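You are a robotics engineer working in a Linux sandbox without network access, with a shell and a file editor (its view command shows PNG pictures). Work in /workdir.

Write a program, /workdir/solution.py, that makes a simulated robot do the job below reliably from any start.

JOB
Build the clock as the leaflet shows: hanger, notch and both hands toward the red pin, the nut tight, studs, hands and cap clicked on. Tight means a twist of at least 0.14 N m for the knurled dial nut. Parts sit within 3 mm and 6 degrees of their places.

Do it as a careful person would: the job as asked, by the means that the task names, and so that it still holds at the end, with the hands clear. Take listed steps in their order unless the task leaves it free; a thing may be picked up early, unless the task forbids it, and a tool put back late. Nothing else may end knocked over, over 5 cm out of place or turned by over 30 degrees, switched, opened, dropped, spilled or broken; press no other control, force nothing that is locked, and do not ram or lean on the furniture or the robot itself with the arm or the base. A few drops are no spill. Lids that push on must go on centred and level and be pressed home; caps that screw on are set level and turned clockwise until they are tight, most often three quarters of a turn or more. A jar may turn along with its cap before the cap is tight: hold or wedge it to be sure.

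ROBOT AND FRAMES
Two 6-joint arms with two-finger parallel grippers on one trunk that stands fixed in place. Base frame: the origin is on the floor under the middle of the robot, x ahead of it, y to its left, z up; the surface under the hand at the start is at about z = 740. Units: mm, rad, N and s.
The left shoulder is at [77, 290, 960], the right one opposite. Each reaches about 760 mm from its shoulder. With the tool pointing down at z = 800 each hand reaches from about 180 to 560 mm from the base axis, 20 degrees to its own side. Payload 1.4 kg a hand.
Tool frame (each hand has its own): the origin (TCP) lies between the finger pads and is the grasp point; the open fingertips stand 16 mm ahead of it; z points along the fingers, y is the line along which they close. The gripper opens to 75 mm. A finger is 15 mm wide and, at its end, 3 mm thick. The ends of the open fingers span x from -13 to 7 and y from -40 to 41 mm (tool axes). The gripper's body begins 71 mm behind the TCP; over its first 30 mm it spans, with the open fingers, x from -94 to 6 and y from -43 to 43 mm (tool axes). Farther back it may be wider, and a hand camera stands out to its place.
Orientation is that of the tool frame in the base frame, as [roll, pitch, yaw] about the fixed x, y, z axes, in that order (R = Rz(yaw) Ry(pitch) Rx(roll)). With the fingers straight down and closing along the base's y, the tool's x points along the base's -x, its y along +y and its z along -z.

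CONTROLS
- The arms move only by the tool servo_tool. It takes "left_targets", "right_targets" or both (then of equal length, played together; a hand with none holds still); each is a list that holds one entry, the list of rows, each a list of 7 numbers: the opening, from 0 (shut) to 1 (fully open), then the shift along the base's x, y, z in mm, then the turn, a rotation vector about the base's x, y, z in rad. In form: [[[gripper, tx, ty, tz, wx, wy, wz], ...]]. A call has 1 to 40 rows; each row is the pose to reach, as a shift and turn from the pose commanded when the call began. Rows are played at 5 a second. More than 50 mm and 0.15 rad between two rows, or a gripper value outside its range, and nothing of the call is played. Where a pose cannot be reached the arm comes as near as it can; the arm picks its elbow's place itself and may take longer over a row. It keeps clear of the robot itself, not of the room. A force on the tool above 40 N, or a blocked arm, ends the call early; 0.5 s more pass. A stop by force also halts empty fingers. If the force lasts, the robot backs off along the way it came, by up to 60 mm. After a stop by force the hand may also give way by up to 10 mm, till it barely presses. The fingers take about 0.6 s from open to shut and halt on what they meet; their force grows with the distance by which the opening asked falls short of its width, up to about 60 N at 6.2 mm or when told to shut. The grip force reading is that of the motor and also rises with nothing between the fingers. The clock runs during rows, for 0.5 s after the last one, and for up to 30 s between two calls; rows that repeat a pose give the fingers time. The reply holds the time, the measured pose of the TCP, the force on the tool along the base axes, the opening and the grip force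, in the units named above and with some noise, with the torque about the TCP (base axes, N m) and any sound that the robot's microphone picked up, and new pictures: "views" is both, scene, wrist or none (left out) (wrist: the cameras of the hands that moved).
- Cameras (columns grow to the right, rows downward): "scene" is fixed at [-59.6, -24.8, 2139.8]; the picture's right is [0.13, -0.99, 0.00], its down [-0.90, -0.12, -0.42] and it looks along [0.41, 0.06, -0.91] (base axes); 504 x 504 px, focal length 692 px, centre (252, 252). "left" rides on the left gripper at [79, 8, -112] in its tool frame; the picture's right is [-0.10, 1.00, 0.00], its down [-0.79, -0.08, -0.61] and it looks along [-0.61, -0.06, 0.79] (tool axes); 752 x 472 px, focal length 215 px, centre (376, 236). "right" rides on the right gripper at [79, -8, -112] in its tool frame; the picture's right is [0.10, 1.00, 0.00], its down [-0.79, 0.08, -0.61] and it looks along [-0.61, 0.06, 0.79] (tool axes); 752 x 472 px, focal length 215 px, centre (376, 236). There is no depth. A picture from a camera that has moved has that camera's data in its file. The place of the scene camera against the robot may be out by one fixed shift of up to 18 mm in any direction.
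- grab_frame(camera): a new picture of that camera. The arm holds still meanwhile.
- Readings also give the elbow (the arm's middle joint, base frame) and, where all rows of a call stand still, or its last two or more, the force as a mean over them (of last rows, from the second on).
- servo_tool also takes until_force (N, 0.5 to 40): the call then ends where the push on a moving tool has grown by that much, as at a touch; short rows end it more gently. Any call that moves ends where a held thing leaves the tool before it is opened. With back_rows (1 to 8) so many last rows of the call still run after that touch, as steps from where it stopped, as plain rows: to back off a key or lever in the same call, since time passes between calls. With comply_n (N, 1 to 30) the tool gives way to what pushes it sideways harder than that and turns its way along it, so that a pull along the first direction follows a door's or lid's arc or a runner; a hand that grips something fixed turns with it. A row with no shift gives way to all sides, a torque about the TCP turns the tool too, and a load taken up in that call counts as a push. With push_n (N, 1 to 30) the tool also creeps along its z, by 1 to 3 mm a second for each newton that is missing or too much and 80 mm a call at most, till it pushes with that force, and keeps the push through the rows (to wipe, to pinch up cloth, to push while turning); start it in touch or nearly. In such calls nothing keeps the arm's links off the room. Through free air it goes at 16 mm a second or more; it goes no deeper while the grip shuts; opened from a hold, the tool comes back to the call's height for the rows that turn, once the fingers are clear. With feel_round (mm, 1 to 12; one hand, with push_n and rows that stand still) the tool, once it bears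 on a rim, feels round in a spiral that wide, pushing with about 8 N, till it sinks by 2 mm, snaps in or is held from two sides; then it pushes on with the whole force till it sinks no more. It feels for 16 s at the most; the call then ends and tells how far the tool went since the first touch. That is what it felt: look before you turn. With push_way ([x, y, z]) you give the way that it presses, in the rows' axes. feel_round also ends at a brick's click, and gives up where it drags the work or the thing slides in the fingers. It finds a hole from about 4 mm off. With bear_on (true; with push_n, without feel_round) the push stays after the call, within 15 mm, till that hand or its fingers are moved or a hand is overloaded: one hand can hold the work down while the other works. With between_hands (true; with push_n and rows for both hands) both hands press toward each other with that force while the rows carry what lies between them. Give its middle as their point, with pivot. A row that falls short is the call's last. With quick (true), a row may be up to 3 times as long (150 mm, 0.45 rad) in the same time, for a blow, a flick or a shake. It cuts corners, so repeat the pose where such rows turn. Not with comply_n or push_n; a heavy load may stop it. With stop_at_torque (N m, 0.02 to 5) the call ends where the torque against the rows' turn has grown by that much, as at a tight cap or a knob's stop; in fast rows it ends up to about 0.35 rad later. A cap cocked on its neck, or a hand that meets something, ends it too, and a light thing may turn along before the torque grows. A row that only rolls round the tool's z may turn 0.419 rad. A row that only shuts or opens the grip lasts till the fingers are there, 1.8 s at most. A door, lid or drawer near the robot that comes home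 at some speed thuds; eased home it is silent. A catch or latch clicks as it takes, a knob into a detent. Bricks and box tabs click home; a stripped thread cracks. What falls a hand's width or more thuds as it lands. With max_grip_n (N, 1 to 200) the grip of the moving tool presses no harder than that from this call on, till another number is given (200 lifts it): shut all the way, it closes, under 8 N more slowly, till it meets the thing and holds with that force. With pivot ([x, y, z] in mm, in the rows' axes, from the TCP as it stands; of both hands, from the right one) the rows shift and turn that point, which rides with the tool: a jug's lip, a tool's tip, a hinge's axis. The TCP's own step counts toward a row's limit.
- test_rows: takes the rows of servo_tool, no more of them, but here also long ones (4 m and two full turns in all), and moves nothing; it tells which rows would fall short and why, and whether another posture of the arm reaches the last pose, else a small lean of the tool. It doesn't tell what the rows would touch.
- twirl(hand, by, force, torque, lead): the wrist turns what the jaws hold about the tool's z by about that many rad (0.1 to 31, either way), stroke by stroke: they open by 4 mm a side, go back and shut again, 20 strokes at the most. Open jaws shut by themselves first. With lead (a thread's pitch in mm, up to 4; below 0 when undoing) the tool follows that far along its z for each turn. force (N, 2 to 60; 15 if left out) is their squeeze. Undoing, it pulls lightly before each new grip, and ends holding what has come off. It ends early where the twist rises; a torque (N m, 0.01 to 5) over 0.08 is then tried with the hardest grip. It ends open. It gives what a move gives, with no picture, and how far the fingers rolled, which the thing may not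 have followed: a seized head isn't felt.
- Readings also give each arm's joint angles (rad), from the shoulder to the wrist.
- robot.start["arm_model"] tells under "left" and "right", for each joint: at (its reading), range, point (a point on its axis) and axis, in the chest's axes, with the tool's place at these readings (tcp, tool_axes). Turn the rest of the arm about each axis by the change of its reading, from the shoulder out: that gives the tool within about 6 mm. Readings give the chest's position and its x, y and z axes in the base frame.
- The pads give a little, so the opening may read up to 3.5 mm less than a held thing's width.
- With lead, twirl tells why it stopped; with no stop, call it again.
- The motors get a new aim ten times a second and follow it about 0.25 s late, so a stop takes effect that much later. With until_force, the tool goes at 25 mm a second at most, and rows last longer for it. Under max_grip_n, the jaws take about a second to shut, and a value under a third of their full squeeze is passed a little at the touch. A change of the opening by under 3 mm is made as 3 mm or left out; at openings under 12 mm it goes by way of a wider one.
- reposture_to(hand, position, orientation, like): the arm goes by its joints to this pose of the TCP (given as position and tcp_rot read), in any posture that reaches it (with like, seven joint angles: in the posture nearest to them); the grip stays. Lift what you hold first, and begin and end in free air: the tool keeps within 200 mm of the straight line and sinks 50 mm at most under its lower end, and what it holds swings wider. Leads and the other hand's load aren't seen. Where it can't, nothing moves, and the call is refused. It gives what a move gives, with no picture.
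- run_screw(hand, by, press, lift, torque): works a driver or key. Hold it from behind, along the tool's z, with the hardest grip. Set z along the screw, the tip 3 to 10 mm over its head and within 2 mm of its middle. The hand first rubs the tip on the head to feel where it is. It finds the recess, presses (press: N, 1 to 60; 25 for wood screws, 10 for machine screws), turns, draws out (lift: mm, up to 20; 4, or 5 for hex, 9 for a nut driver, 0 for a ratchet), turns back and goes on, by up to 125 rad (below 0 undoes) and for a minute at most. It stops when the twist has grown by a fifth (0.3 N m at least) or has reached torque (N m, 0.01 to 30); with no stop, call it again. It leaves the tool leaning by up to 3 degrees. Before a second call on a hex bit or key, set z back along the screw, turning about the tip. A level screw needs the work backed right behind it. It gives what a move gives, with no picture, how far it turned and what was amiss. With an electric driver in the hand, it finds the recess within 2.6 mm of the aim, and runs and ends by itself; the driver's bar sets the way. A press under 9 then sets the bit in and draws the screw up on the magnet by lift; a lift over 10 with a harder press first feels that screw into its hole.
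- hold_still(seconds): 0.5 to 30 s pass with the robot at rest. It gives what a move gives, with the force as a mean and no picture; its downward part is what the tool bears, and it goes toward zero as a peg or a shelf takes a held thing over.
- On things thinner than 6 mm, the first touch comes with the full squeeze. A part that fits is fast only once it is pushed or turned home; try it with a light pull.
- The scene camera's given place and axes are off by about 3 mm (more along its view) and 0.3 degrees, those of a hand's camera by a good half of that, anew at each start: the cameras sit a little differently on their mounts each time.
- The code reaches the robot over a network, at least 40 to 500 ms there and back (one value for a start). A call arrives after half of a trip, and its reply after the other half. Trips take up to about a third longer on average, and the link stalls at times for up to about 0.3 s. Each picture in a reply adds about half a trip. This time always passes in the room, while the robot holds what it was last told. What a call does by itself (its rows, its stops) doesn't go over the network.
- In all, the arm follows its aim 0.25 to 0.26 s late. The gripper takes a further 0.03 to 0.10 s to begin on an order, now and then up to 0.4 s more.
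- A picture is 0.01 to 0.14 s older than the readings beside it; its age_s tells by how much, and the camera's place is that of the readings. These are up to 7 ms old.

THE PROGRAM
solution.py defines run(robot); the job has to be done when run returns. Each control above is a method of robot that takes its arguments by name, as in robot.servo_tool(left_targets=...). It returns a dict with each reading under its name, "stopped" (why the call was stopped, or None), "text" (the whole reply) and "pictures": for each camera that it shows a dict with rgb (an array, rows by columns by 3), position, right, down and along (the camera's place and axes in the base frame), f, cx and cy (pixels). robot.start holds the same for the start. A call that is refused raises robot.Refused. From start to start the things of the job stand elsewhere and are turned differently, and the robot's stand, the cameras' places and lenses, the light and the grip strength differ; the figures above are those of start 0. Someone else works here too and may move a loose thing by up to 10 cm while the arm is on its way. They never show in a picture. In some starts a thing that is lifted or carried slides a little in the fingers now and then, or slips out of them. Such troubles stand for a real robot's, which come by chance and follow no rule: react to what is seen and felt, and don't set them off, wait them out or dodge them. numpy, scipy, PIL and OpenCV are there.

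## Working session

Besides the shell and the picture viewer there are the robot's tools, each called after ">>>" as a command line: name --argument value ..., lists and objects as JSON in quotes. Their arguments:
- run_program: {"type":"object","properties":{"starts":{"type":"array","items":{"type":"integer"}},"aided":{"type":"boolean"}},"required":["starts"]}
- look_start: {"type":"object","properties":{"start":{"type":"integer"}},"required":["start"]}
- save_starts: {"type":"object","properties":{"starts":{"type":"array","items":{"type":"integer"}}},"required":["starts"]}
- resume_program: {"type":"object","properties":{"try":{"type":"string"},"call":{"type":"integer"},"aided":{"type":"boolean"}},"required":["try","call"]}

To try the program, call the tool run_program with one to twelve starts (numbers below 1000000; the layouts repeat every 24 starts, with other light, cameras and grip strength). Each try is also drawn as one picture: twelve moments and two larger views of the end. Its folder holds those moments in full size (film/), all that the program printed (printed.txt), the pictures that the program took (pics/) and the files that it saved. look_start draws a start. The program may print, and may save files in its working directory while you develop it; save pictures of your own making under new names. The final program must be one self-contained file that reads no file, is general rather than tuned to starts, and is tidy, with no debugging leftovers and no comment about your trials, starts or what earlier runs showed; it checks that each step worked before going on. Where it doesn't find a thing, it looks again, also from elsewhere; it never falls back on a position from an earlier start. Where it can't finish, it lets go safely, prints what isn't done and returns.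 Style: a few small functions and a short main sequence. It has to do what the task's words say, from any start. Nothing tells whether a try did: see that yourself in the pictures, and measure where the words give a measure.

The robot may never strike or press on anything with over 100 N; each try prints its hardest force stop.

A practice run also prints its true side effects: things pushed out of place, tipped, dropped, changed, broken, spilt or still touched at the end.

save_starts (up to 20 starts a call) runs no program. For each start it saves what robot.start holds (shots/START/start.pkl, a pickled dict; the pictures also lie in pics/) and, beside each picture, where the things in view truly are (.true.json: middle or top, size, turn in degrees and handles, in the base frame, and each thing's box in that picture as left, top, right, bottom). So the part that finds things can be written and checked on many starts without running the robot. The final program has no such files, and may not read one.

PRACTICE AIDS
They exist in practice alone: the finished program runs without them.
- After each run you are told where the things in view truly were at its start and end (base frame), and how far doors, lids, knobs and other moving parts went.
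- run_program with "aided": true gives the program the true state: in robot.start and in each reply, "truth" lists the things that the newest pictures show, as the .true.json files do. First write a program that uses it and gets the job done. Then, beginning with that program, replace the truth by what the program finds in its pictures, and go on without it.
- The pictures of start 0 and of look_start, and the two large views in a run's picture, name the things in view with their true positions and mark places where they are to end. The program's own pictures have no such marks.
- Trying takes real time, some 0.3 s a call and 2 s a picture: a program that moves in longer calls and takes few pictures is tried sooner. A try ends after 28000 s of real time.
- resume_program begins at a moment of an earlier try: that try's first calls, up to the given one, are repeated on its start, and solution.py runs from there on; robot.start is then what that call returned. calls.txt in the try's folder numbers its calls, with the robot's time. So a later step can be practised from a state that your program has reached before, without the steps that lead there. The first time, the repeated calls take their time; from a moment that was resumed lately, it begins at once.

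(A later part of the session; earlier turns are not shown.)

```bash
cd /workdir; cat src/i_steps.py
```

```text
# ------------------------------------------------------------------- the steps

SHAFT_TOP = TABLE + 88.5
# The height of each part's underside over the dial's, and how near it must come to go on.
SEATS = {"hour hand": (19, 1), "minute hand": (27, .8), "cap": (35.5, 1)}
TRIES = 6
TIGHT = .24                             # N m as the motors read it, their friction included


def part_named(bench, name):
    """A loose part of that kind: the leftmost of those that have been found."""
    return max((part for part in bench.loose if part.name == name),
               key=lambda part: -np.inf if part.pose is None else part.pose[1, 3])


def is_seated(bench, arm, part, base):
    """Backs off from a part and looks whether it is where it should be on its base."""
    arm.move(*arm.posture(raised(part.pose, np.array([12, 22, 32]))), step=8, rest=3)
    view = bench.look(arm)
    seat = as_seen(base, view) @ inv(base.pose) @ part.pose
    heights = np.arange(SHAFT_TOP - seat[2, 3])
    likely = agreement(part, [view], raised(seat, heights)) - heights / 200
    seen = Thing(part.name, raised(seat, heights[likely.argmax()]))
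    match = fit(seen, [view], (.7, .7, 3, 0, 0, .1))
    print("   built_in", part.name, match, place(inv(seat) @ seen.pose), yaw_of(inv(seat) @ seen.pose))
    return match > .3 and seen.pose[2, 3] < seat[2, 3] + 3


def build_in(bench, arm, base, seat):
    """Lets go of the load on its seat. A washer that hangs on the shaft is pushed down, and a
    part that isn't seen there is looked for, in case it has fallen off."""
    part = arm.load
    let_go(arm, seat)
    seated = is_seated(bench, arm, part, base)
    for gap in (12, 16) if part.name.endswith("washer") else ():
        if not seated:
            arm.set_gap(gap)
            arm.sink(raised(seat, 2), 12, give=3)
            seated = is_seated(bench, arm, part, base)
    if not seated:
        part.has_fallen = True
        with suppress(Trouble):
            bench.search(part, place(seat))
        if part.pose is not None and norm(place(part.pose) - place(seat)) > 8:
            raise Trouble(f"the {part.name} has fallen off")
    part.pose = seat
    bench.note_built(part)


def leave_clicked(bench, arm, seat):
    """Lets go of a part that has clicked home; it counts as built even if the arm then stops."""
    bench.note_built(arm.load)
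    with suppress(Trouble):
        let_go(arm, seat)


def clear_round_jig(bench):
    """Moves the parts that lie on others, or would be hard to take once the dial is on the jig."""
    mounted = Thing("dial", raised(bench.jig.pose, 49))
    for part in [part for part in bench.loose if part.pose is not None]:
        for _ in range(4):
            maps = bench.tops(bench.things(part)), bench.tops(bench.things(part, bench.dial) + [mounted])
            now, later = (least_effort(bench.arms, part, tops) for tops in maps)
            if later < now + 2 and part.corners()[:, 2].min() < TABLE + 4:
                break
            with suppress(Moved):
                if not set_aside(bench, part, maps[1]):
                    break


def seat_movement(bench):
    """Sets the movement into its pocket, one corner first."""
    arm, seat = fetch(bench, part_named(bench, "movement"), raised(bench.jig.pose, 30)[None])
    seat_seen = line_up(bench, arm, bench.jig, seat, 12)
    corner = np.sign(place(inv(seat) @ arm.root)) * (1, 1, 0)
    way = ((-2.5, 14, 7), (-2.5, 0, 7), (3.5, 0, 7), (3.5, -1, 3), (3.5, -4, 0), (0, -4, 0))
    for twist in (0, 1.2, -1.2, 2.4, -2.4):
        for shift, height, lean in way:
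            pose = (seat_seen @ about(Z, twist) @ frame((28 + shift) * corner + height * Z)
                    @ about(np.cross(Z, corner) / norm(corner), lean) @ frame(-28 * corner))
            arm.move(arm.posture(pose), step=2.5)
        print("   movement", place(inv(seat_seen) @ arm.held))
        if arm.held[2, 3] < seat_seen[2, 3] + 2.5:
            return build_in(bench, arm, bench.jig, seat)
        arm.move(arm.posture(raised(seat_seen, 20)), step=6)
    raise Trouble("the movement doesn't go into its pocket")


def put_on_shaft(bench, name, base, height, above):
    """Threads a washer or the nut on the shaft, and lets it go a little above its seat."""
    arm, goal = fetch(bench, part_named(bench, name), raised(base.pose, height + above) @ TURNS)
    entry = SHAFT_TOP - goal[2, 3]
    slide_on(arm, line_up(bench, arm, base, goal, entry), entry, 4.5)
    build_in(bench, arm, base, raised(goal, -above))


def dial_grasp(bench, seat):
    """The arm and the tool's pose that take the dial's rim from above, and the level hold after."""
    heading, pitch, roll = box(np.arange(0, 360, 3), (12, 17, 22, 27), (90, -90)).T
    level, pitched = attitude(heading, 90, roll), attitude(heading, 90 - pitch, roll)
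    rims = 3 * Z - 69 * level[:, :3, 2]
    holds = inv(aimed(rims, level, 16 * Z))
    grasps = aimed(rims - 9 * np.outer(np.tan(np.radians(pitch)), Z), pitched, 16 * Z)
    goals = seat @ about(np.cross(Z, level[:, :3, 2]), 2.5)
    tools = np.array([bench.dial.pose @ grasps, goals @ inv(holds)])
    maps = [bench.tops(bench.things(bench.dial, *but)) for but in ([bench.cup], [bench.jig] + bench.built)]
    near = np.max([sunk(carry(poses, hand_points(20)), widened(tops, 12))
                   for poses, tops in zip(tools, maps)], 0)
    tools = np.r_[tools, tools @ frame(-32 * Z)]
    ease = [np.minimum(arm.solve(tools)[1].min(0), 60) - 10 * np.maximum(near + 10, 0) - pitch / 3
            for arm in bench.arms]
    arm, best = np.unravel_index(np.argmax(ease), np.shape(ease))
    return bench.arms[arm], grasps[best], holds[best]


def take_dial(bench, arm, grasp, hold):
    """Takes the dial by its rim; it tips into the plane of the fingers as it leaves the cup."""
    dial = bench.dial
    view = bench.picture_from(arm, dial.pose @ grasp @ frame(-38 * Z), 33).blank_gripper()
    match = fit(dial, [view], (3, 3, 1, 0, 0, .02))
    print("   dial", match, place(dial.pose))
    if match < .3:
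        bench.search(dial, place(dial.pose))
        raise Moved("the dial has moved")
    tool = dial.pose @ grasp
    arm.move(*arm.posture(tool @ frame(np.outer((-25, -10, 0), Z))), step=6)
    arm.set_gap(0, 15)
    if not 3 < arm.opening < 20:
        arm.set_gap(33)
        arm.move(arm.posture(tool @ frame(-38 * Z)), step=6)
        raise Trouble("the fingers missed the dial")
    arm.move(*arm.posture(raised(tool, np.array([15, 40, 70, 120]))), step=6)
    arm.set_gap(0)
    arm.load, arm.taken, arm.hold = dial, (dial.pose, inv(grasp), 5.5), hold


def mount_dial(bench):
    """One arm carries the dial to the shaft while the other one watches."""
    dial, seat = bench.dial, raised(bench.jig.pose, 49)
    if dial.pose is None:
        bench.search(dial, place(bench.cup.pose))
    arm, grasp, hold = dial_grasp(bench, raised(seat, 9))
    watcher = bench.other(arm)
    posts = frame(place(seat) + (-60, 130 * watcher.side, 165)) @ attitude(-15 * watcher.side, (20, 30, 40))
    post = posts[np.argmax(np.minimum(watcher.solve(posts)[1], 15))]
    view = bench.picture_from(watcher, post, 10).blank_gripper()
    seat = frame(place(as_seen(bench.built[0], view)) + 19 * Z) @ about(Z, yaw_of(as_seen(bench.jig, view)))
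    goal = raised(seat, 9) @ about(np.cross(Z, hold[2, :3]), 2.5)
    entry = SHAFT_TOP - goal[2, 3]
    take_dial(bench, arm, grasp, hold)
    bring(arm, raised(goal, entry + 45))
    watcher.travel(post)
    for height in (25, 12):
        seen = Thing("dial", arm.held)
        match = fit(seen, [bench.look(watcher)], (10, 10, 10, .1, .1, .1), (12, 8, 5, 3, 2))
        print("   dial in hand", match, place(inv(arm.held) @ seen.pose), np.degrees(turn_of(inv(arm.held) @ seen.pose)),
              "off", place(inv(goal) @ seen.pose), np.degrees(turn_of(inv(goal) @ seen.pose)))
        if match < .35:
            raise Trouble("the dial isn't seen in the hand")
        arm.hold = inv(arm.tool) @ seen.pose
        for above in (height + 5, height):
            arm.trim()
            arm.move(arm.posture(raised(goal, entry + above)), step=4)
    slide_on(arm, goal, entry, 6)
    let_go_of_dial(arm, raised(bench.jig.pose, 49), 14)
    seen = Thing("dial", seat)
    match = fit(seen, [bench.look(watcher)], ANY_WAY)
    off = inv(seat) @ seen.pose
    print("   dial on", match, place(off), np.degrees(turn_of(off)))
    if match < .35 or norm(place(off)) > 6 or lean_of(off) > 2 or abs(yaw_of(off)) > 4:
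        raise Trouble("the dial isn't on its seat")


def nut_strokes(bench):
    """The arm and the tool's poses for the best clockwise stroke round the nut."""
    nut, tops, best = bench.built[-1], bench.tops(bench.things(bench.built[-1])), (0,)
    for arm, tilt in itertools.product(bench.arms, range(15, 50, 5)):
        headings = heading_of(place(nut.pose) - place(arm.root)) + np.arange(80, -81, -5)
        tools = aimed(place(bench.dial.pose) + 15.5 * Z, attitude(headings, tilt), fingertip(tilt))
        spare = arm.solve(tools)[1] * (effort(arm, tools, GRIPS["nut"][0], tops) < np.inf)
        stretch = max(np.split(np.arange(len(tools)), np.flatnonzero(spare < 15)), key=len)[1:]
        merit = np.minimum(spare[stretch], 25).sum() - 2 * tilt
        if merit > best[0]:
            best = merit, arm, tools[stretch]
    if best[0] < 100:
        raise Trouble("there is no way to turn the nut")
    return best[1:]


def tighten_nut(bench):
    """Turns the nut stroke by stroke, and bit by bit once it resists, till it is tight."""
    arm, tools = nut_strokes(bench)
    width, resists, twists = GRIPS["nut"][0], False, []
    view = bench.picture_from(arm, raised(tools[len(tools) // 2], 40), width + ROOM).blank_gripper()
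    tools = frame(place(as_seen(bench.dial, view)) - place(bench.dial.pose)) @ tools
    arm.travel(raised(tools[0], 30))
    arm.move(*arm.posture(raised(tools[0], np.array([20, 10, 0]))), step=5)
    stroke = arm.posture(raised(tools[1:], -2))
    for _ in range(10 * 72 // len(tools)):
        arm.set_gap(0)
        if abs(arm.opening - width) > 4:
            arm.set_gap(width + ROOM)
            raise Trouble("the fingers missed the nut")
        if resists:
            for first in range(0, len(stroke), 2):
                arm.move(*stroke[first:first + 2])
                print("   twist", arm.twist)
                twists += [arm.twist] * (arm.twist > TIGHT)
                if sum(twists) > 1.8 * TIGHT:
                    return arm.set_gap(width + ROOM)
        else:
            try:
                arm.move(*stroke[::3], stroke[-1], stop_at_torque=.14)
                resists = arm.twist > .6 * TIGHT
            except Trouble:
                resists = True
            print("   stroke", arm.twist, resists)
        arm.set_gap(width + ROOM)
        back = tools[:norm(stroke - arm.q, axis=1).argmin() + 1][::-1]
        arm.move(*arm.posture(back[::3]), arm.posture(back[-1]))
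    raise Trouble("the nut doesn't get tight")


def holdings(bench, arm, hole):
    """Poses of a tool that holds the dial down against a push at a hole, and their efforts."""
    spots = box(*[np.arange(-45, 46, 22.5)] * 2, (11,))
    spots = spots[(norm(spots[:, :2], axis=1) > 40) & (spots @ hole < norm(hole))]
    heading, tilt = box(np.arange(-90, 91, 15), np.arange(10, 51, 10)).T
    tools = aimed(carry(bench.dial.pose, spots)[:, None], attitude(heading, tilt), fingertip(tilt))
    tools = tools.reshape(-1, 4, 4)
    cost = effort(arm, tools, 0, bench.tops(bench.things()))
    return tools[cost < 6], cost[cost < 6] / 2


def hold_dial(arm, tools):
    """Presses on the dial with the first of these poses of the tool that the arm can get to."""
    tool = next((tool for tool in tools if arm.can_follow(arm.route(tool))), None)
    if tool is None:
        raise Trouble("there is no room to hold the dial")
    arm.hold, arm.gap = frame(16 * Z), 0
    spot = tool @ arm.hold
    arm.travel(raised(spot, 8))
    arm.sink(raised(spot, -14), 6, give=3)
    arm.press(6)


def put_in_stud(bench, hole):
    """One hand pushes a stud into a hole, while the other keeps the clock from tipping."""
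    helps = {arm: holdings(bench, bench.other(arm), hole) for arm in bench.arms}

    def costs(arm, tools):
        return crowding(arm, tools, helps[arm][0]) + helps[arm][1]

    arm, seat = fetch(bench, part_named(bench, "stud"), bench.dial.pose @ frame(hole + Z) @ TURNS,
                      lambda arm, tools: costs(arm, tools).min(1, initial=np.inf))
    seat_seen = line_up(bench, arm, bench.dial, seat, 5)
    working = raised(seat @ inv(arm.hold), np.array([0, 20]))
    hold_dial(bench.other(arm), helps[arm][0][costs(arm, working).clip(0, 99).sum(0).argsort()[:12]])
    snap_on(arm, seat_seen, 5, 1.3)
    leave_clicked(bench, arm, seat)


def click_on(bench, name):
    """Pushes a hand or the cap home on the shaft."""
    height, capture = SEATS[name]
    seats = raised(bench.dial.pose, height) @ (TURNS if name == "cap" else TURNS[:1])
    arm, seat = fetch(bench, part_named(bench, name), seats)
    entry = SHAFT_TOP - seat[2, 3]
    snap_on(arm, line_up(bench, arm, bench.dial, seat, entry), entry, capture)
    leave_clicked(bench, arm, seat)


STEPS = [
    ("finding the parts", Bench.survey),
    ("making room", clear_round_jig),
    ("the movement", seat_movement),
    ("the rubber washer", lambda bench: put_on_shaft(bench, "rubber washer", bench.jig, 46, 4)),
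    ("the dial", mount_dial),
    ("the brass washer", lambda bench: put_on_shaft(bench, "brass washer", bench.dial, 6, 4)),
    ("the nut", lambda bench: put_on_shaft(bench, "nut", bench.dial, 13.5, -2)),
    ("tightening the nut", tighten_nut),
    *[(f"stud {k + 1}", lambda bench, k=k: put_in_stud(bench, STUD_HOLES[k])) for k in range(4)],
    *[(f"the {name}", lambda bench, name=name: click_on(bench, name)) for name in SEATS],
]


def attempt(bench, step):
    """Does a step, and does it again if it goes wrong; tells whether it was done."""
    for _ in range(TRIES):
        try:
            recover(bench)
            step(bench)
            return True
        except Exception as trouble:    # also a refusal, or a picture that gives nothing to go by
            print(trouble)
    return False


def run(robot):
    bench = Bench(robot)
    to_do = list(STEPS)
    while to_do and attempt(bench, to_do[0][1]):
        to_do.pop(0)
    for arm in bench.arms:
        attempt(bench, lambda bench: bench.park(arm))
    print("Not done: " + ", ".join(name for name, _ in to_do) if to_do else "The clock is built.")
```

```bash
cd /workdir; cat src/d_vision.py src/e_survey.py
```

```text
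# ---------------------------------------------------------------------- seeing

# Ranges of log(red / green), log(blue / green) and log brightness, each against the table's.
COLOURS = {
    "table": ((-.08, -.08, -2), (.08, .08, 1)),
    "teal": ((-3, .03, -3), (-.12, 2, 1)),
    "wood": ((.22, -.33, -2), (.55, -.08, 1)),
    "white": ((.09, .02, -.4), (.3, .3, 2)),
    "grey": ((.08, .01, -1.1), (.3, .3, 2)),
    "black": ((.06, .02, -4), (.35, .35, -.3)),
    "brass": ((.08, -3, -3), (.57, -.33, 2)),
    "orange": ((.57, -3, -3), (2, -.25, 2)),
    "shiny orange": ((.48, -.25, -.35), (.85, .02, 2)),
    "red": ((.55, -.25, -3), (3, .2, 2)),
}
LABEL = {name: 2 << k for k, name in enumerate(COLOURS)}
LABEL["orange"] |= LABEL["shiny orange"]
UNSEEN = 1
CELL = 2.0
MAP_LOW, MAP_SIZE = np.array([100.0, -700.0]), (400, 700)
CELLS = np.moveaxis(np.indices(MAP_SIZE), 0, -1) * CELL + MAP_LOW


def cell_at(points):
    cells = ((points[..., :2] - MAP_LOW) / CELL).round().astype(int).clip(0, np.subtract(MAP_SIZE, 1))
    return cells[..., 0], cells[..., 1]


def sample(image, pixels, outside=0, smooth=False):
    flat = pixels.reshape(-1, pixels.shape[-2], 2).astype(np.float32)
    values = cv2.remap(image, flat, None, cv2.INTER_LINEAR if smooth else cv2.INTER_NEAREST,
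                       borderValue=outside)
    return values.reshape(pixels.shape[:-1] + image.shape[2:])


def hull_of(pixels):
    return cv2.convexHull(pixels.astype(np.float32), returnPoints=False)[:, 0]


class View:
    """A hand camera's picture, sorted into colours."""

    def __init__(self, arm, picture):
        self.arm, self.q, self.gap = arm, arm.q - arm.slack, arm.opening
        self.rgb, self.focus = picture["rgb"], picture["f"]
        self.middle = np.array([picture["cx"], picture["cy"]]) - .5
        self.aim_camera()
        light = np.log(cv2.GaussianBlur(self.rgb.astype(np.float32), (0, 0), .7) + 4)
        red, green, blue = np.moveaxis(light, 2, 0)
        tone = np.dstack([red - green, blue - green, light.mean(2)])
        if arm.table_tone is None:
            pixels = np.argwhere(green[:200] > 0)[::20]
            arm.table_tone = np.median(tone[tuple(pixels[on_bench(
                self.cast(pixels[:, ::-1], TABLE))].T)], 0)
        self.labels = np.zeros(green.shape, np.uint16)
        for name, limits in COLOURS.items():
            self.labels[cv2.inRange(tone - arm.table_tone, *limits) > 0] |= LABEL[name]
        washed_out = (self.rgb.max(2) > 248) & (self.rgb.min(2) > 190)
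        self.labels[washed_out & (self.labels == 0)] = LABEL["white"] | LABEL["grey"]
        around = cv2.morphologyEx(tone[..., 2], cv2.MORPH_CLOSE, np.ones((31, 31)))
        dark = tone[..., 2] < np.maximum(around - .5, arm.table_tone[2] - 1.15)
        self.labels[dark & (self.labels <= LABEL["table"])] |= LABEL["black"]

    def blank_gripper(self):
        self.aim_camera()
        self.labels[self.cover(gripper(self.gap), self.tool, 5)] = UNSEEN
        return self

    def allow_for_glare(self, thing, others):
        """Takes whatever isn't table or some other thing, where a thing should be, to be either
        that or the table."""
        odd = self.labels & (UNSEEN | LABEL["table"]) == 0
        for other in others:
            odd &= ~self.cover(other.pieces, other.pose, 3)
        for piece in thing.pieces:
            own = LABEL.get(piece[0], 0) | LABEL["table"]
            self.labels[odd & self.cover([piece], thing.pose, 11)] |= own

    def aim_camera(self):
        self.tool = self.arm.true_pose(self.q)
        self.camera = self.tool @ self.arm.eye()

    def project(self, points, camera=None):
        seen = carry(inv(self.camera if camera is None else camera), points)
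        return seen[..., :2] / np.maximum(seen[..., 2:], 1) * self.focus + self.middle

    def rays(self, pixels):
        return np.c_[(pixels - self.middle) / self.focus, np.ones(len(pixels))] @ self.camera[:3, :3].T

    def cast(self, pixels, height):
        rays = self.rays(pixels)
        return place(self.camera) + rays * (
            (height - self.camera[2, 3]) / np.minimum(rays[:, 2], -1e-3))[:, None]

    def cover(self, pieces, pose, margin):
        mask = np.zeros(self.rgb.shape[:2], np.uint8)
        for _, corners in pieces:
            pixels = np.clip(self.project(carry(pose, corners)), -5000, 5000)
            cv2.fillConvexPoly(mask, pixels[hull_of(pixels)].round().astype(np.int32), 1)
        return cv2.dilate(mask, np.ones((margin, margin))) > 0

    def worth(self, points):
        """How well it shows places: about 1 from close by, 0 from far off or at a grazing angle."""
        way = place(self.camera) - points
        distance = norm(way, axis=-1)
        return (distance < 520) * (way[..., 2] > .25 * distance) / (1 + (distance / 250) ** 3)

    def shows(self, spot):
        """The same for one spot, which may be out of sight."""
        return self.worth(spot) * (sample(self.labels, self.project(spot[None]), UNSEEN)[0] != UNSEEN)


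def on_bench(points):
    return (abs(points[..., 0] - 500) < 300) & (abs(points[..., 1]) < 620)


def outline(view, pieces, pose):
    """Points along the outline of a thing's pieces, with their colours and normals in a view."""
    found, shapes = [], []
    for colour, corners in pieces:
        pixels = view.project(carry(pose, corners))
        start = hull_of(pixels)
        end = np.roll(start, -1)
        lengths = np.maximum(norm(pixels[end] - pixels[start], axis=1), 1e-6)
        normals = (pixels[end] - pixels[start])[:, ::-1] * (1, -1) / lengths[:, None]
        shapes.append((colour, normals, (pixels[start] * normals).sum(1)))
        if colour and 8 < lengths.sum() < 2500:
            count = int(np.clip(lengths.sum() / 2.5, 8, 24 + lengths.sum() / 20))
            along = np.interp((np.arange(count) + .5) / count * lengths.sum(),
                              np.r_[0, lengths.cumsum()], np.arange(len(start) + 1))
            k = along.astype(int)
            points = corners[start[k]] + (along - k)[:, None] * (corners[end[k]] - corners[start[k]])
            found.append(np.c_[points, normals[k], np.full(count, LABEL[colour])])
    found = np.concatenate(found + [np.zeros((0, 6))])
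    beside = view.project(carry(pose, found[:, :3])) + found[:, 3:5]
    for colour, normals, limits in shapes:
        keep = (found[:, 5] != LABEL.get(colour)) | ((beside @ normals.T - limits).max(1) > 0)
        found, beside = found[keep], beside[keep]
    return found[:, :3], found[:, 3:5], found[:, 5].astype(int)


def edges(view, thing, reach):
    """Looks across a thing's outline for its colour's edge. Gives the outline's points and
    normals, the pixels where the edge is (nan if nowhere), and which of them are in sight."""
    points, normals, colours = outline(view, thing.pieces, thing.pose)
    pixels = view.project(carry(thing.pose, points))
    if not len(points):
        return points, normals, pixels, np.zeros(0, bool)
    steps = np.arange(-reach - 2, reach + 2.1, .5)
    across = pixels[:, None] + steps[:, None] * normals[:, None]
    labels = sample(view.labels, across, UNSEEN)
    shade = sample(view.rgb, across, smooth=True).astype(float)
    slope = norm(shade[:, 3:] - shade[:, :-3], axis=2)
    slope = slope[:, 1:] + slope[:, :-1]
    inside, free = labels & colours[:, None] > 0, labels != UNSEEN
    outside = free & (~inside | (labels & LABEL["table"] > 0))
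    is_edge = ((inside[:, :-8] | inside[:, 2:-6]) & outside[:, 8:] & free[:, 4:-4]
               & (slope[:, 2:-2] >= np.maximum(slope[:, 1:-3], slope[:, 3:-1]).clip(16)))
    best = (is_edge * slope[:, 2:-2] / (1 + (steps[4:-4] / reach) ** 2)).argmax(1)
    rows = np.arange(len(points))
    before, top, after = (slope[rows, best + k] for k in (1, 2, 3))
    offset = steps[best + 4] + .25 * (after - before) / np.maximum(2 * top - before - after, 1e-6)
    offset[~is_edge.any(1)] = np.nan
    return points, normals, pixels + offset[:, None] * normals, free[:, 2 * reach:-2 * reach].all(1)


def adjust(sightings, freedom, noise, arms=()):
    """Moves things (by their freedom: mm and rad along six ways), and calibrates arms, so that
    each sighting (view, thing, points, normals, pixels) comes true."""
    things, count = list(freedom), len(USUAL) * len(arms)
    spreads = np.array([freedom[thing] for thing in things], float)
    spreads[[thing.is_round for thing in things], 5] = 0
    free, poses = spreads > 0, np.array([thing.pose for thing in things])
    views = list(dict.fromkeys(sighting[0] for sighting in sightings))
    of_view, of_thing = (np.concatenate([np.full(len(s[2]), group.index(s[k])) for s in sightings])
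                         for k, group in enumerate((views, things)))
    points, normals, pixels = (np.concatenate([s[k] for s in sightings]) for k in (2, 3, 4))
    own = [[k for k, view in enumerate(views) if view.arm is arm] for arm in arms]

    def state(x):
        moves, cameras = np.zeros(free.shape), np.array([view.camera for view in views])
        moves[free] = x[count:] * spreads[free]
        errors = USUAL + SPREAD * x[:count].reshape(-1, len(USUAL))
        for arm, e, ks in zip(arms, errors, own):
            cameras[ks] = arm.true_pose(np.array([views[k].q for k in ks]), e) @ arm.eye(e)
        moved = frame(turn=moves[:, 3:]) @ poses
        moved[:, :3, 3] = place(poses) + moves[:, :3]
        return errors, cameras, moved

    def misfit(x):
        _, cameras, moved = state(x)
        between = (inv(cameras)[:, None] @ moved)[of_view, of_thing]
        seen = np.einsum("nij,nj->ni", between[:, :3, :3], points) + place(between)
        return ((views[0].project(seen, np.eye(4)) - pixels) * normals).sum(1) / noise

    x = np.concatenate([(arm.errors - USUAL) / SPREAD for arm in arms] + [np.zeros(free.sum())])
    for step in range(8):
        off = misfit(x)
        if step % 4 == 0:
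            slopes = np.array([misfit(x + nudge) - off for nudge in np.eye(len(x)) / 1000]) * 1000
        weighted = slopes / (1 + (off / 1.5) ** 2)
        x -= np.linalg.solve(weighted @ slopes.T + np.eye(len(x)), weighted @ off + x)
    errors, _, moved = state(x)
    for arm, e in zip(arms, errors):
        arm.errors = e
    for thing, pose in zip(things, moved):
        thing.pose = pose


def edge_sightings(views, things, reach):
    found = []
    for thing in things:
        for view in views:
            points, normals, pixels, _ = edges(view, thing, reach)
            good = ~np.isnan(pixels[:, 0])
            if good.sum() > 5 and (len(views) == 1 or view.worth(place(thing.pose))):
                found.append((view, thing, points[good], normals[good], pixels[good]))
    return found


def fit(thing, views, freedom, reaches=(5, 3, 2)):
    """Lays a thing's outline on the views; gives the share of it that then lies on an edge."""
    for reach in reaches:
        sightings = edge_sightings(views, [thing], reach)
        if not sightings:
            return 0
        adjust(sightings, {thing: freedom}, reach / 4)
    shares = []
    for view in views:
        points, _, pixels, in_sight = edges(view, thing, 2)
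        off = norm(view.project(carry(thing.pose, points)) - pixels, axis=1)
        shares.append(np.nansum(np.exp(-off[in_sight] ** 2)) / max(in_sight.sum(), 10))
    return np.mean(sorted(shares)[len(shares) // 3:])


# ------------------------------------------------------- finding and calibrating

FLAT = (6, 6, 0, 0, 0, .15)             # freedom of a thing that stands on something known
ANY_WAY = (6, 6, 3, .15, .15, .15)
SURE = .85                              # a match that leaves no doubt
MARK_HEIGHTS = {"grey": (749.5, .5), "brass": (744, 2), "red": (741.5, .3)}


def calibrate_mount(arm, views):
    """Finds the camera's true place on the hand from the fingertips in its pictures."""
    shifts = []
    for view in views:
        tips = Thing("fingertips", view.tool, fingers(view.gap, FINGER[:3]))
        if fit(tips, [view], (3, 3, 3, 0, 0, 0), (8, 5, 3, 2)) > .45:
            shifts.append(place(inv(view.tool) @ tips.pose))
    if shifts:
        arm.mount = frame(-np.median(shifts, 0)) @ arm.mount


def marks(view):
    """The small coloured patches that stand alone on the table: (colour, pixel)."""
    for colour in MARK_HEIGHTS:
        _, owner, boxes, _ = cv2.connectedComponentsWithStats(np.uint8(view.labels & LABEL[colour] > 0))
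        for k, (x, y, width, height, area) in enumerate(boxes):
            if 20 < area < 1500 and min(x, y) > 5 and x + width < owner.shape[1] - 5:
                window = np.s_[y - 5:y + height + 5, x - 5:x + width + 5]
                rim = (cv2.dilate(np.uint8(owner[window] == k), np.ones((11, 11)))
                       > cv2.dilate(np.uint8(owner[window] == k), np.ones((7, 7))))
                if np.mean(view.labels[window][rim] & LABEL["table"] > 0) > .8:
                    yield colour, np.array([x + (width - 1) / 2, y + (height - 1) / 2])


def calibrate_roughly(arms, views):
    """Matches the marks among the views, ever more closely, and calibrates the arms on them."""
    seen = [(view, *mark) for view in views for mark in marks(view)]
    for radius in (70, 35, 18, 10, 10):
        spots = [view.cast(pixel[None], MARK_HEIGHTS[colour][0])[0] for view, colour, pixel in seen]
        near = [k for k, spot in enumerate(spots) if on_bench(spot) and seen[k][0].worth(spot)]
        apart = (pdist([spots[k] + 1e3 * LABEL[seen[k][1]] * Z for k in near])
                 + 1e3 * (pdist([[views.index(seen[k][0])] for k in near]) == 0))
        groups = fcluster(linkage(apart, "average"), radius, "distance")
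        sightings, freedom = [], {}
        for group in np.flatnonzero(np.bincount(groups) > 2):
            members = np.array(near)[groups == group]
            mark = Thing("mark", frame(np.median([spots[k] for k in members], 0)))
            freedom[mark] = (50, 50, MARK_HEIGHTS[seen[members[0]][1]][1], 0, 0, 0)
            sightings += [(seen[k][0], mark, np.zeros((2, 3)), np.eye(2), [seen[k][2]] * 2)
                          for k in members]
        adjust(sightings, freedom, radius / 12, arms)
        for view in views:
            view.aim_camera()


def calibrate_finely(arms, views, things):
    for reach in (4, 3, 2):
        adjust(edge_sightings(views, things, reach), dict.fromkeys(things, FLAT), reach / 2, arms)
        for view in views:
            view.aim_camera()


def top_view(views, height, *colours):
    """How well the views show each cell of the map at a height, and how much in each colour."""
    points = np.dstack([CELLS, np.full(MAP_SIZE, height)])
    votes = np.zeros((1 + len(colours),) + MAP_SIZE, np.float32)
    for view in views:
        labels = sample(view.labels, view.project(points), UNSEEN)
        votes += view.worth(points) * [labels != UNSEEN, *(labels & LABEL[c] > 0 for c in colours)]
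    return votes


def relief(things):
    """A map of how high the things stand."""
    tops = np.zeros(MAP_SIZE, np.float32)
    pieces = [carry(thing.pose, corners) for thing in things for _, corners in thing.pieces]
    for corners in sorted(pieces, key=lambda corners: corners[:, 2].max()):
        cells = (corners[:, 1::-1] - MAP_LOW[::-1]) / CELL
        cv2.fillConvexPoly(tops, np.int32(cells[hull_of(cells)].round()), corners[:, 2].max())
    return tops


def widened(tops, margin):
    size = 2 * round(margin / CELL) + 1
    return cv2.dilate(tops, cv2.getStructuringElement(cv2.MORPH_ELLIPSE, (size, size)))


def footprint(things, margin=0):
    return widened(relief(things), margin) > 0


def table_map(views):
    """The cells that the table's top covers."""
    seen, table = top_view(views, TABLE, "table")
    bare = cv2.morphologyEx(np.uint8(table > .6 * seen), cv2.MORPH_OPEN, np.ones((15, 15)))
    return cv2.fillConvexPoly(bare, cv2.convexHull(cv2.findNonZero(bare)), 1) > 0


def leaflet_map(views, jig):
    """The cells under and behind the leaflet, which stands beyond the jig."""
    seen, table, teal = top_view(views, TABLE + 2, "table", "teal")
    covered = (table <= .25 * seen) & (teal <= .5 * seen) & (CELLS[..., 0] > jig.pose[0, 3] + 150)
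    covered = cv2.morphologyEx(np.uint8(covered), cv2.MORPH_OPEN, np.ones((9, 31)))
    return np.maximum.accumulate(widened(covered, 4)) > 0


def likely_spots(thing, views, taken, rest):
    """Where the colour of a thing's main piece shows most, other than on cells that are taken."""
    colour, corners = thing.pieces[0]
    height = rest + (corners[:, 2].max() if thing.name in ("jig", "dial") else corners[:, 2].mean())
    seen, table, own = top_view(views, height, "table", colour)
    share = own / (own + table + .2 * seen + .1) * on_bench(CELLS) * ~taken
    depth, width, _ = np.ptp(corners, axis=0) / CELL
    share = cv2.GaussianBlur(share.astype(np.float32), (0, 0), sigmaX=width / 4, sigmaY=depth / 4)
    peaks = np.argwhere((share > .15) & (share == cv2.dilate(share, np.ones((7, 7)))))
    peaks = peaks[np.argsort(-share[tuple(peaks.T)])][:8 if width < 20 else 3]
    return [(*(CELLS[tuple(peak)] - corners[:, :2].mean(0)), rest) for peak in peaks]


def resting(thing, lean):
    """A stud's pose when it rests on a level top with that lean, its head over the origin."""
    pose = about(Y, lean) @ frame((0, 0, -9))
    return raised(pose, -thing.corners(pose)[:, 2].min())


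def stances(thing):
    """The ways in which a thing may rest, as groups of poses about the origin."""
    turns = about(Z, np.arange(0, 360, 6))
    if thing.name in ("movement", "dial", "hour hand", "minute hand"):
        return [turns]
    if thing.pieces[0][0] == "wood":
        return [about(Z, np.arange(-30, 31, 3))]
    if thing.name != "stud":
        return [np.eye(4)[None]]
    upright, flipped, lying, leaning = (resting(thing, lean) for lean in (0, 180, 90, 50))
    return [upright[None], raised(upright, 9)[None], flipped[None],
            *np.split(turns[::2] @ lying, 6), *np.split(turns[::2] @ leaning, 6)]


def agreement(thing, views, poses):
    """How much of a thing would show its own colours in each of these poses."""
    score = 0
    for colour, corners in thing.pieces:
        if colour:
            inner = carry(poses, corners.mean(0) + .75 * (corners - corners.mean(0)))
            score = score + sum(
                (sample(view.labels, view.project(inner)) & LABEL[colour] > 0).mean(-1) for view in views)
    return score


def normals_seen(view, thing, pixels):
    """The normal of a thing's surface at each pixel, zero where it isn't seen."""
    rays = view.rays(pixels)
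    depth, normals = np.full(len(rays), np.inf), np.zeros(rays.shape)
    for _, corners in thing.pieces:
        planes = ConvexHull(carry(thing.pose, corners) - place(view.camera)).equations
        facing = rays @ planes[:, :3].T + 1e-9
        entries = np.where(facing < 0, -planes[:, 3] / facing, 0)
        exits = np.where(facing > 0, -planes[:, 3] / facing, np.inf)
        hit = entries.max(1) < np.minimum(exits.min(1), depth)
        depth[hit], normals[hit] = entries.max(1)[hit], planes[entries.argmax(1)[hit], :3]
    return normals


def unexplained(view, stud, spot):
    """The share of the light and shade round a spot that a stud's surfaces don't account for."""
    corners = view.project(box((-10, 10), (-10, 10), (-2, 18)) + spot)
    pixels = np.dstack(np.meshgrid(*np.linspace(corners.min(0), corners.max(0), 40).T))
    normals = normals_seen(view, stud, pixels.reshape(-1, 2)).reshape(40, 40, 3)
    terms = np.dstack([normals, normals[..., 2].clip(0), norm(normals, axis=2)])
    terms = cv2.GaussianBlur(terms, (0, 0), max(32 / np.ptp(corners, axis=0).mean(), .3))
    beside = (1 - terms[..., 4:]) * np.dstack([pixels - corners.mean(0), np.ones((40, 40))])
    seen = sample(view.labels, pixels, UNSEEN) != UNSEEN
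    terms = np.dstack([terms, beside])[seen]
    shade = np.sqrt(sample(view.rgb, pixels, smooth=True)[seen].mean(1))
    left = shade - terms @ np.linalg.lstsq(terms, shade, rcond=None)[0]
    return (left.var() + .01) / (shade.var() + .01)


def best_views(views, spot, count):
    """The views that show a spot best."""
    return [view for view in sorted(views, key=lambda view: view.shows(spot))[-count:] if view.shows(spot)]


def locate(thing, views, spot, groups, spread):
    """Tries a thing near a spot in each group of stances; gives the best match and its pose.
    A stud's outline is much the same in any stance, so its shading counts as well."""
    views = best_views(views, np.add(spot, thing.pieces[0][1].mean(0)), 6)
    shifts, results = frame(spot + box(*[np.linspace(-spread, spread, 5)] * 2, (0,))), []
    for group in groups if views else ():
        poses = (shifts[:, None] @ group).reshape(-1, 4, 4)
        likely = agreement(thing, views, poses) - norm(place(poses) - spot, axis=1) / 500
        trial = Thing(thing.name, poses[likely.argmax()])
        match = fit(trial, views, FLAT, (7, 4, 3, 2) if spread > 4 else (4, 3, 2))
        if not results and (match > SURE or match < .15 and thing.name == "stud"):
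            return match, trial.pose
        merit = match - .05 * bool(results)
        if thing.name == "stud":
            merit -= np.mean([np.log(unexplained(view, trial, spot)) for view in views])
        results.append((merit, match, trial.pose))
    return max(results, key=lambda result: result[0])[1:] if results else (0, None)
```

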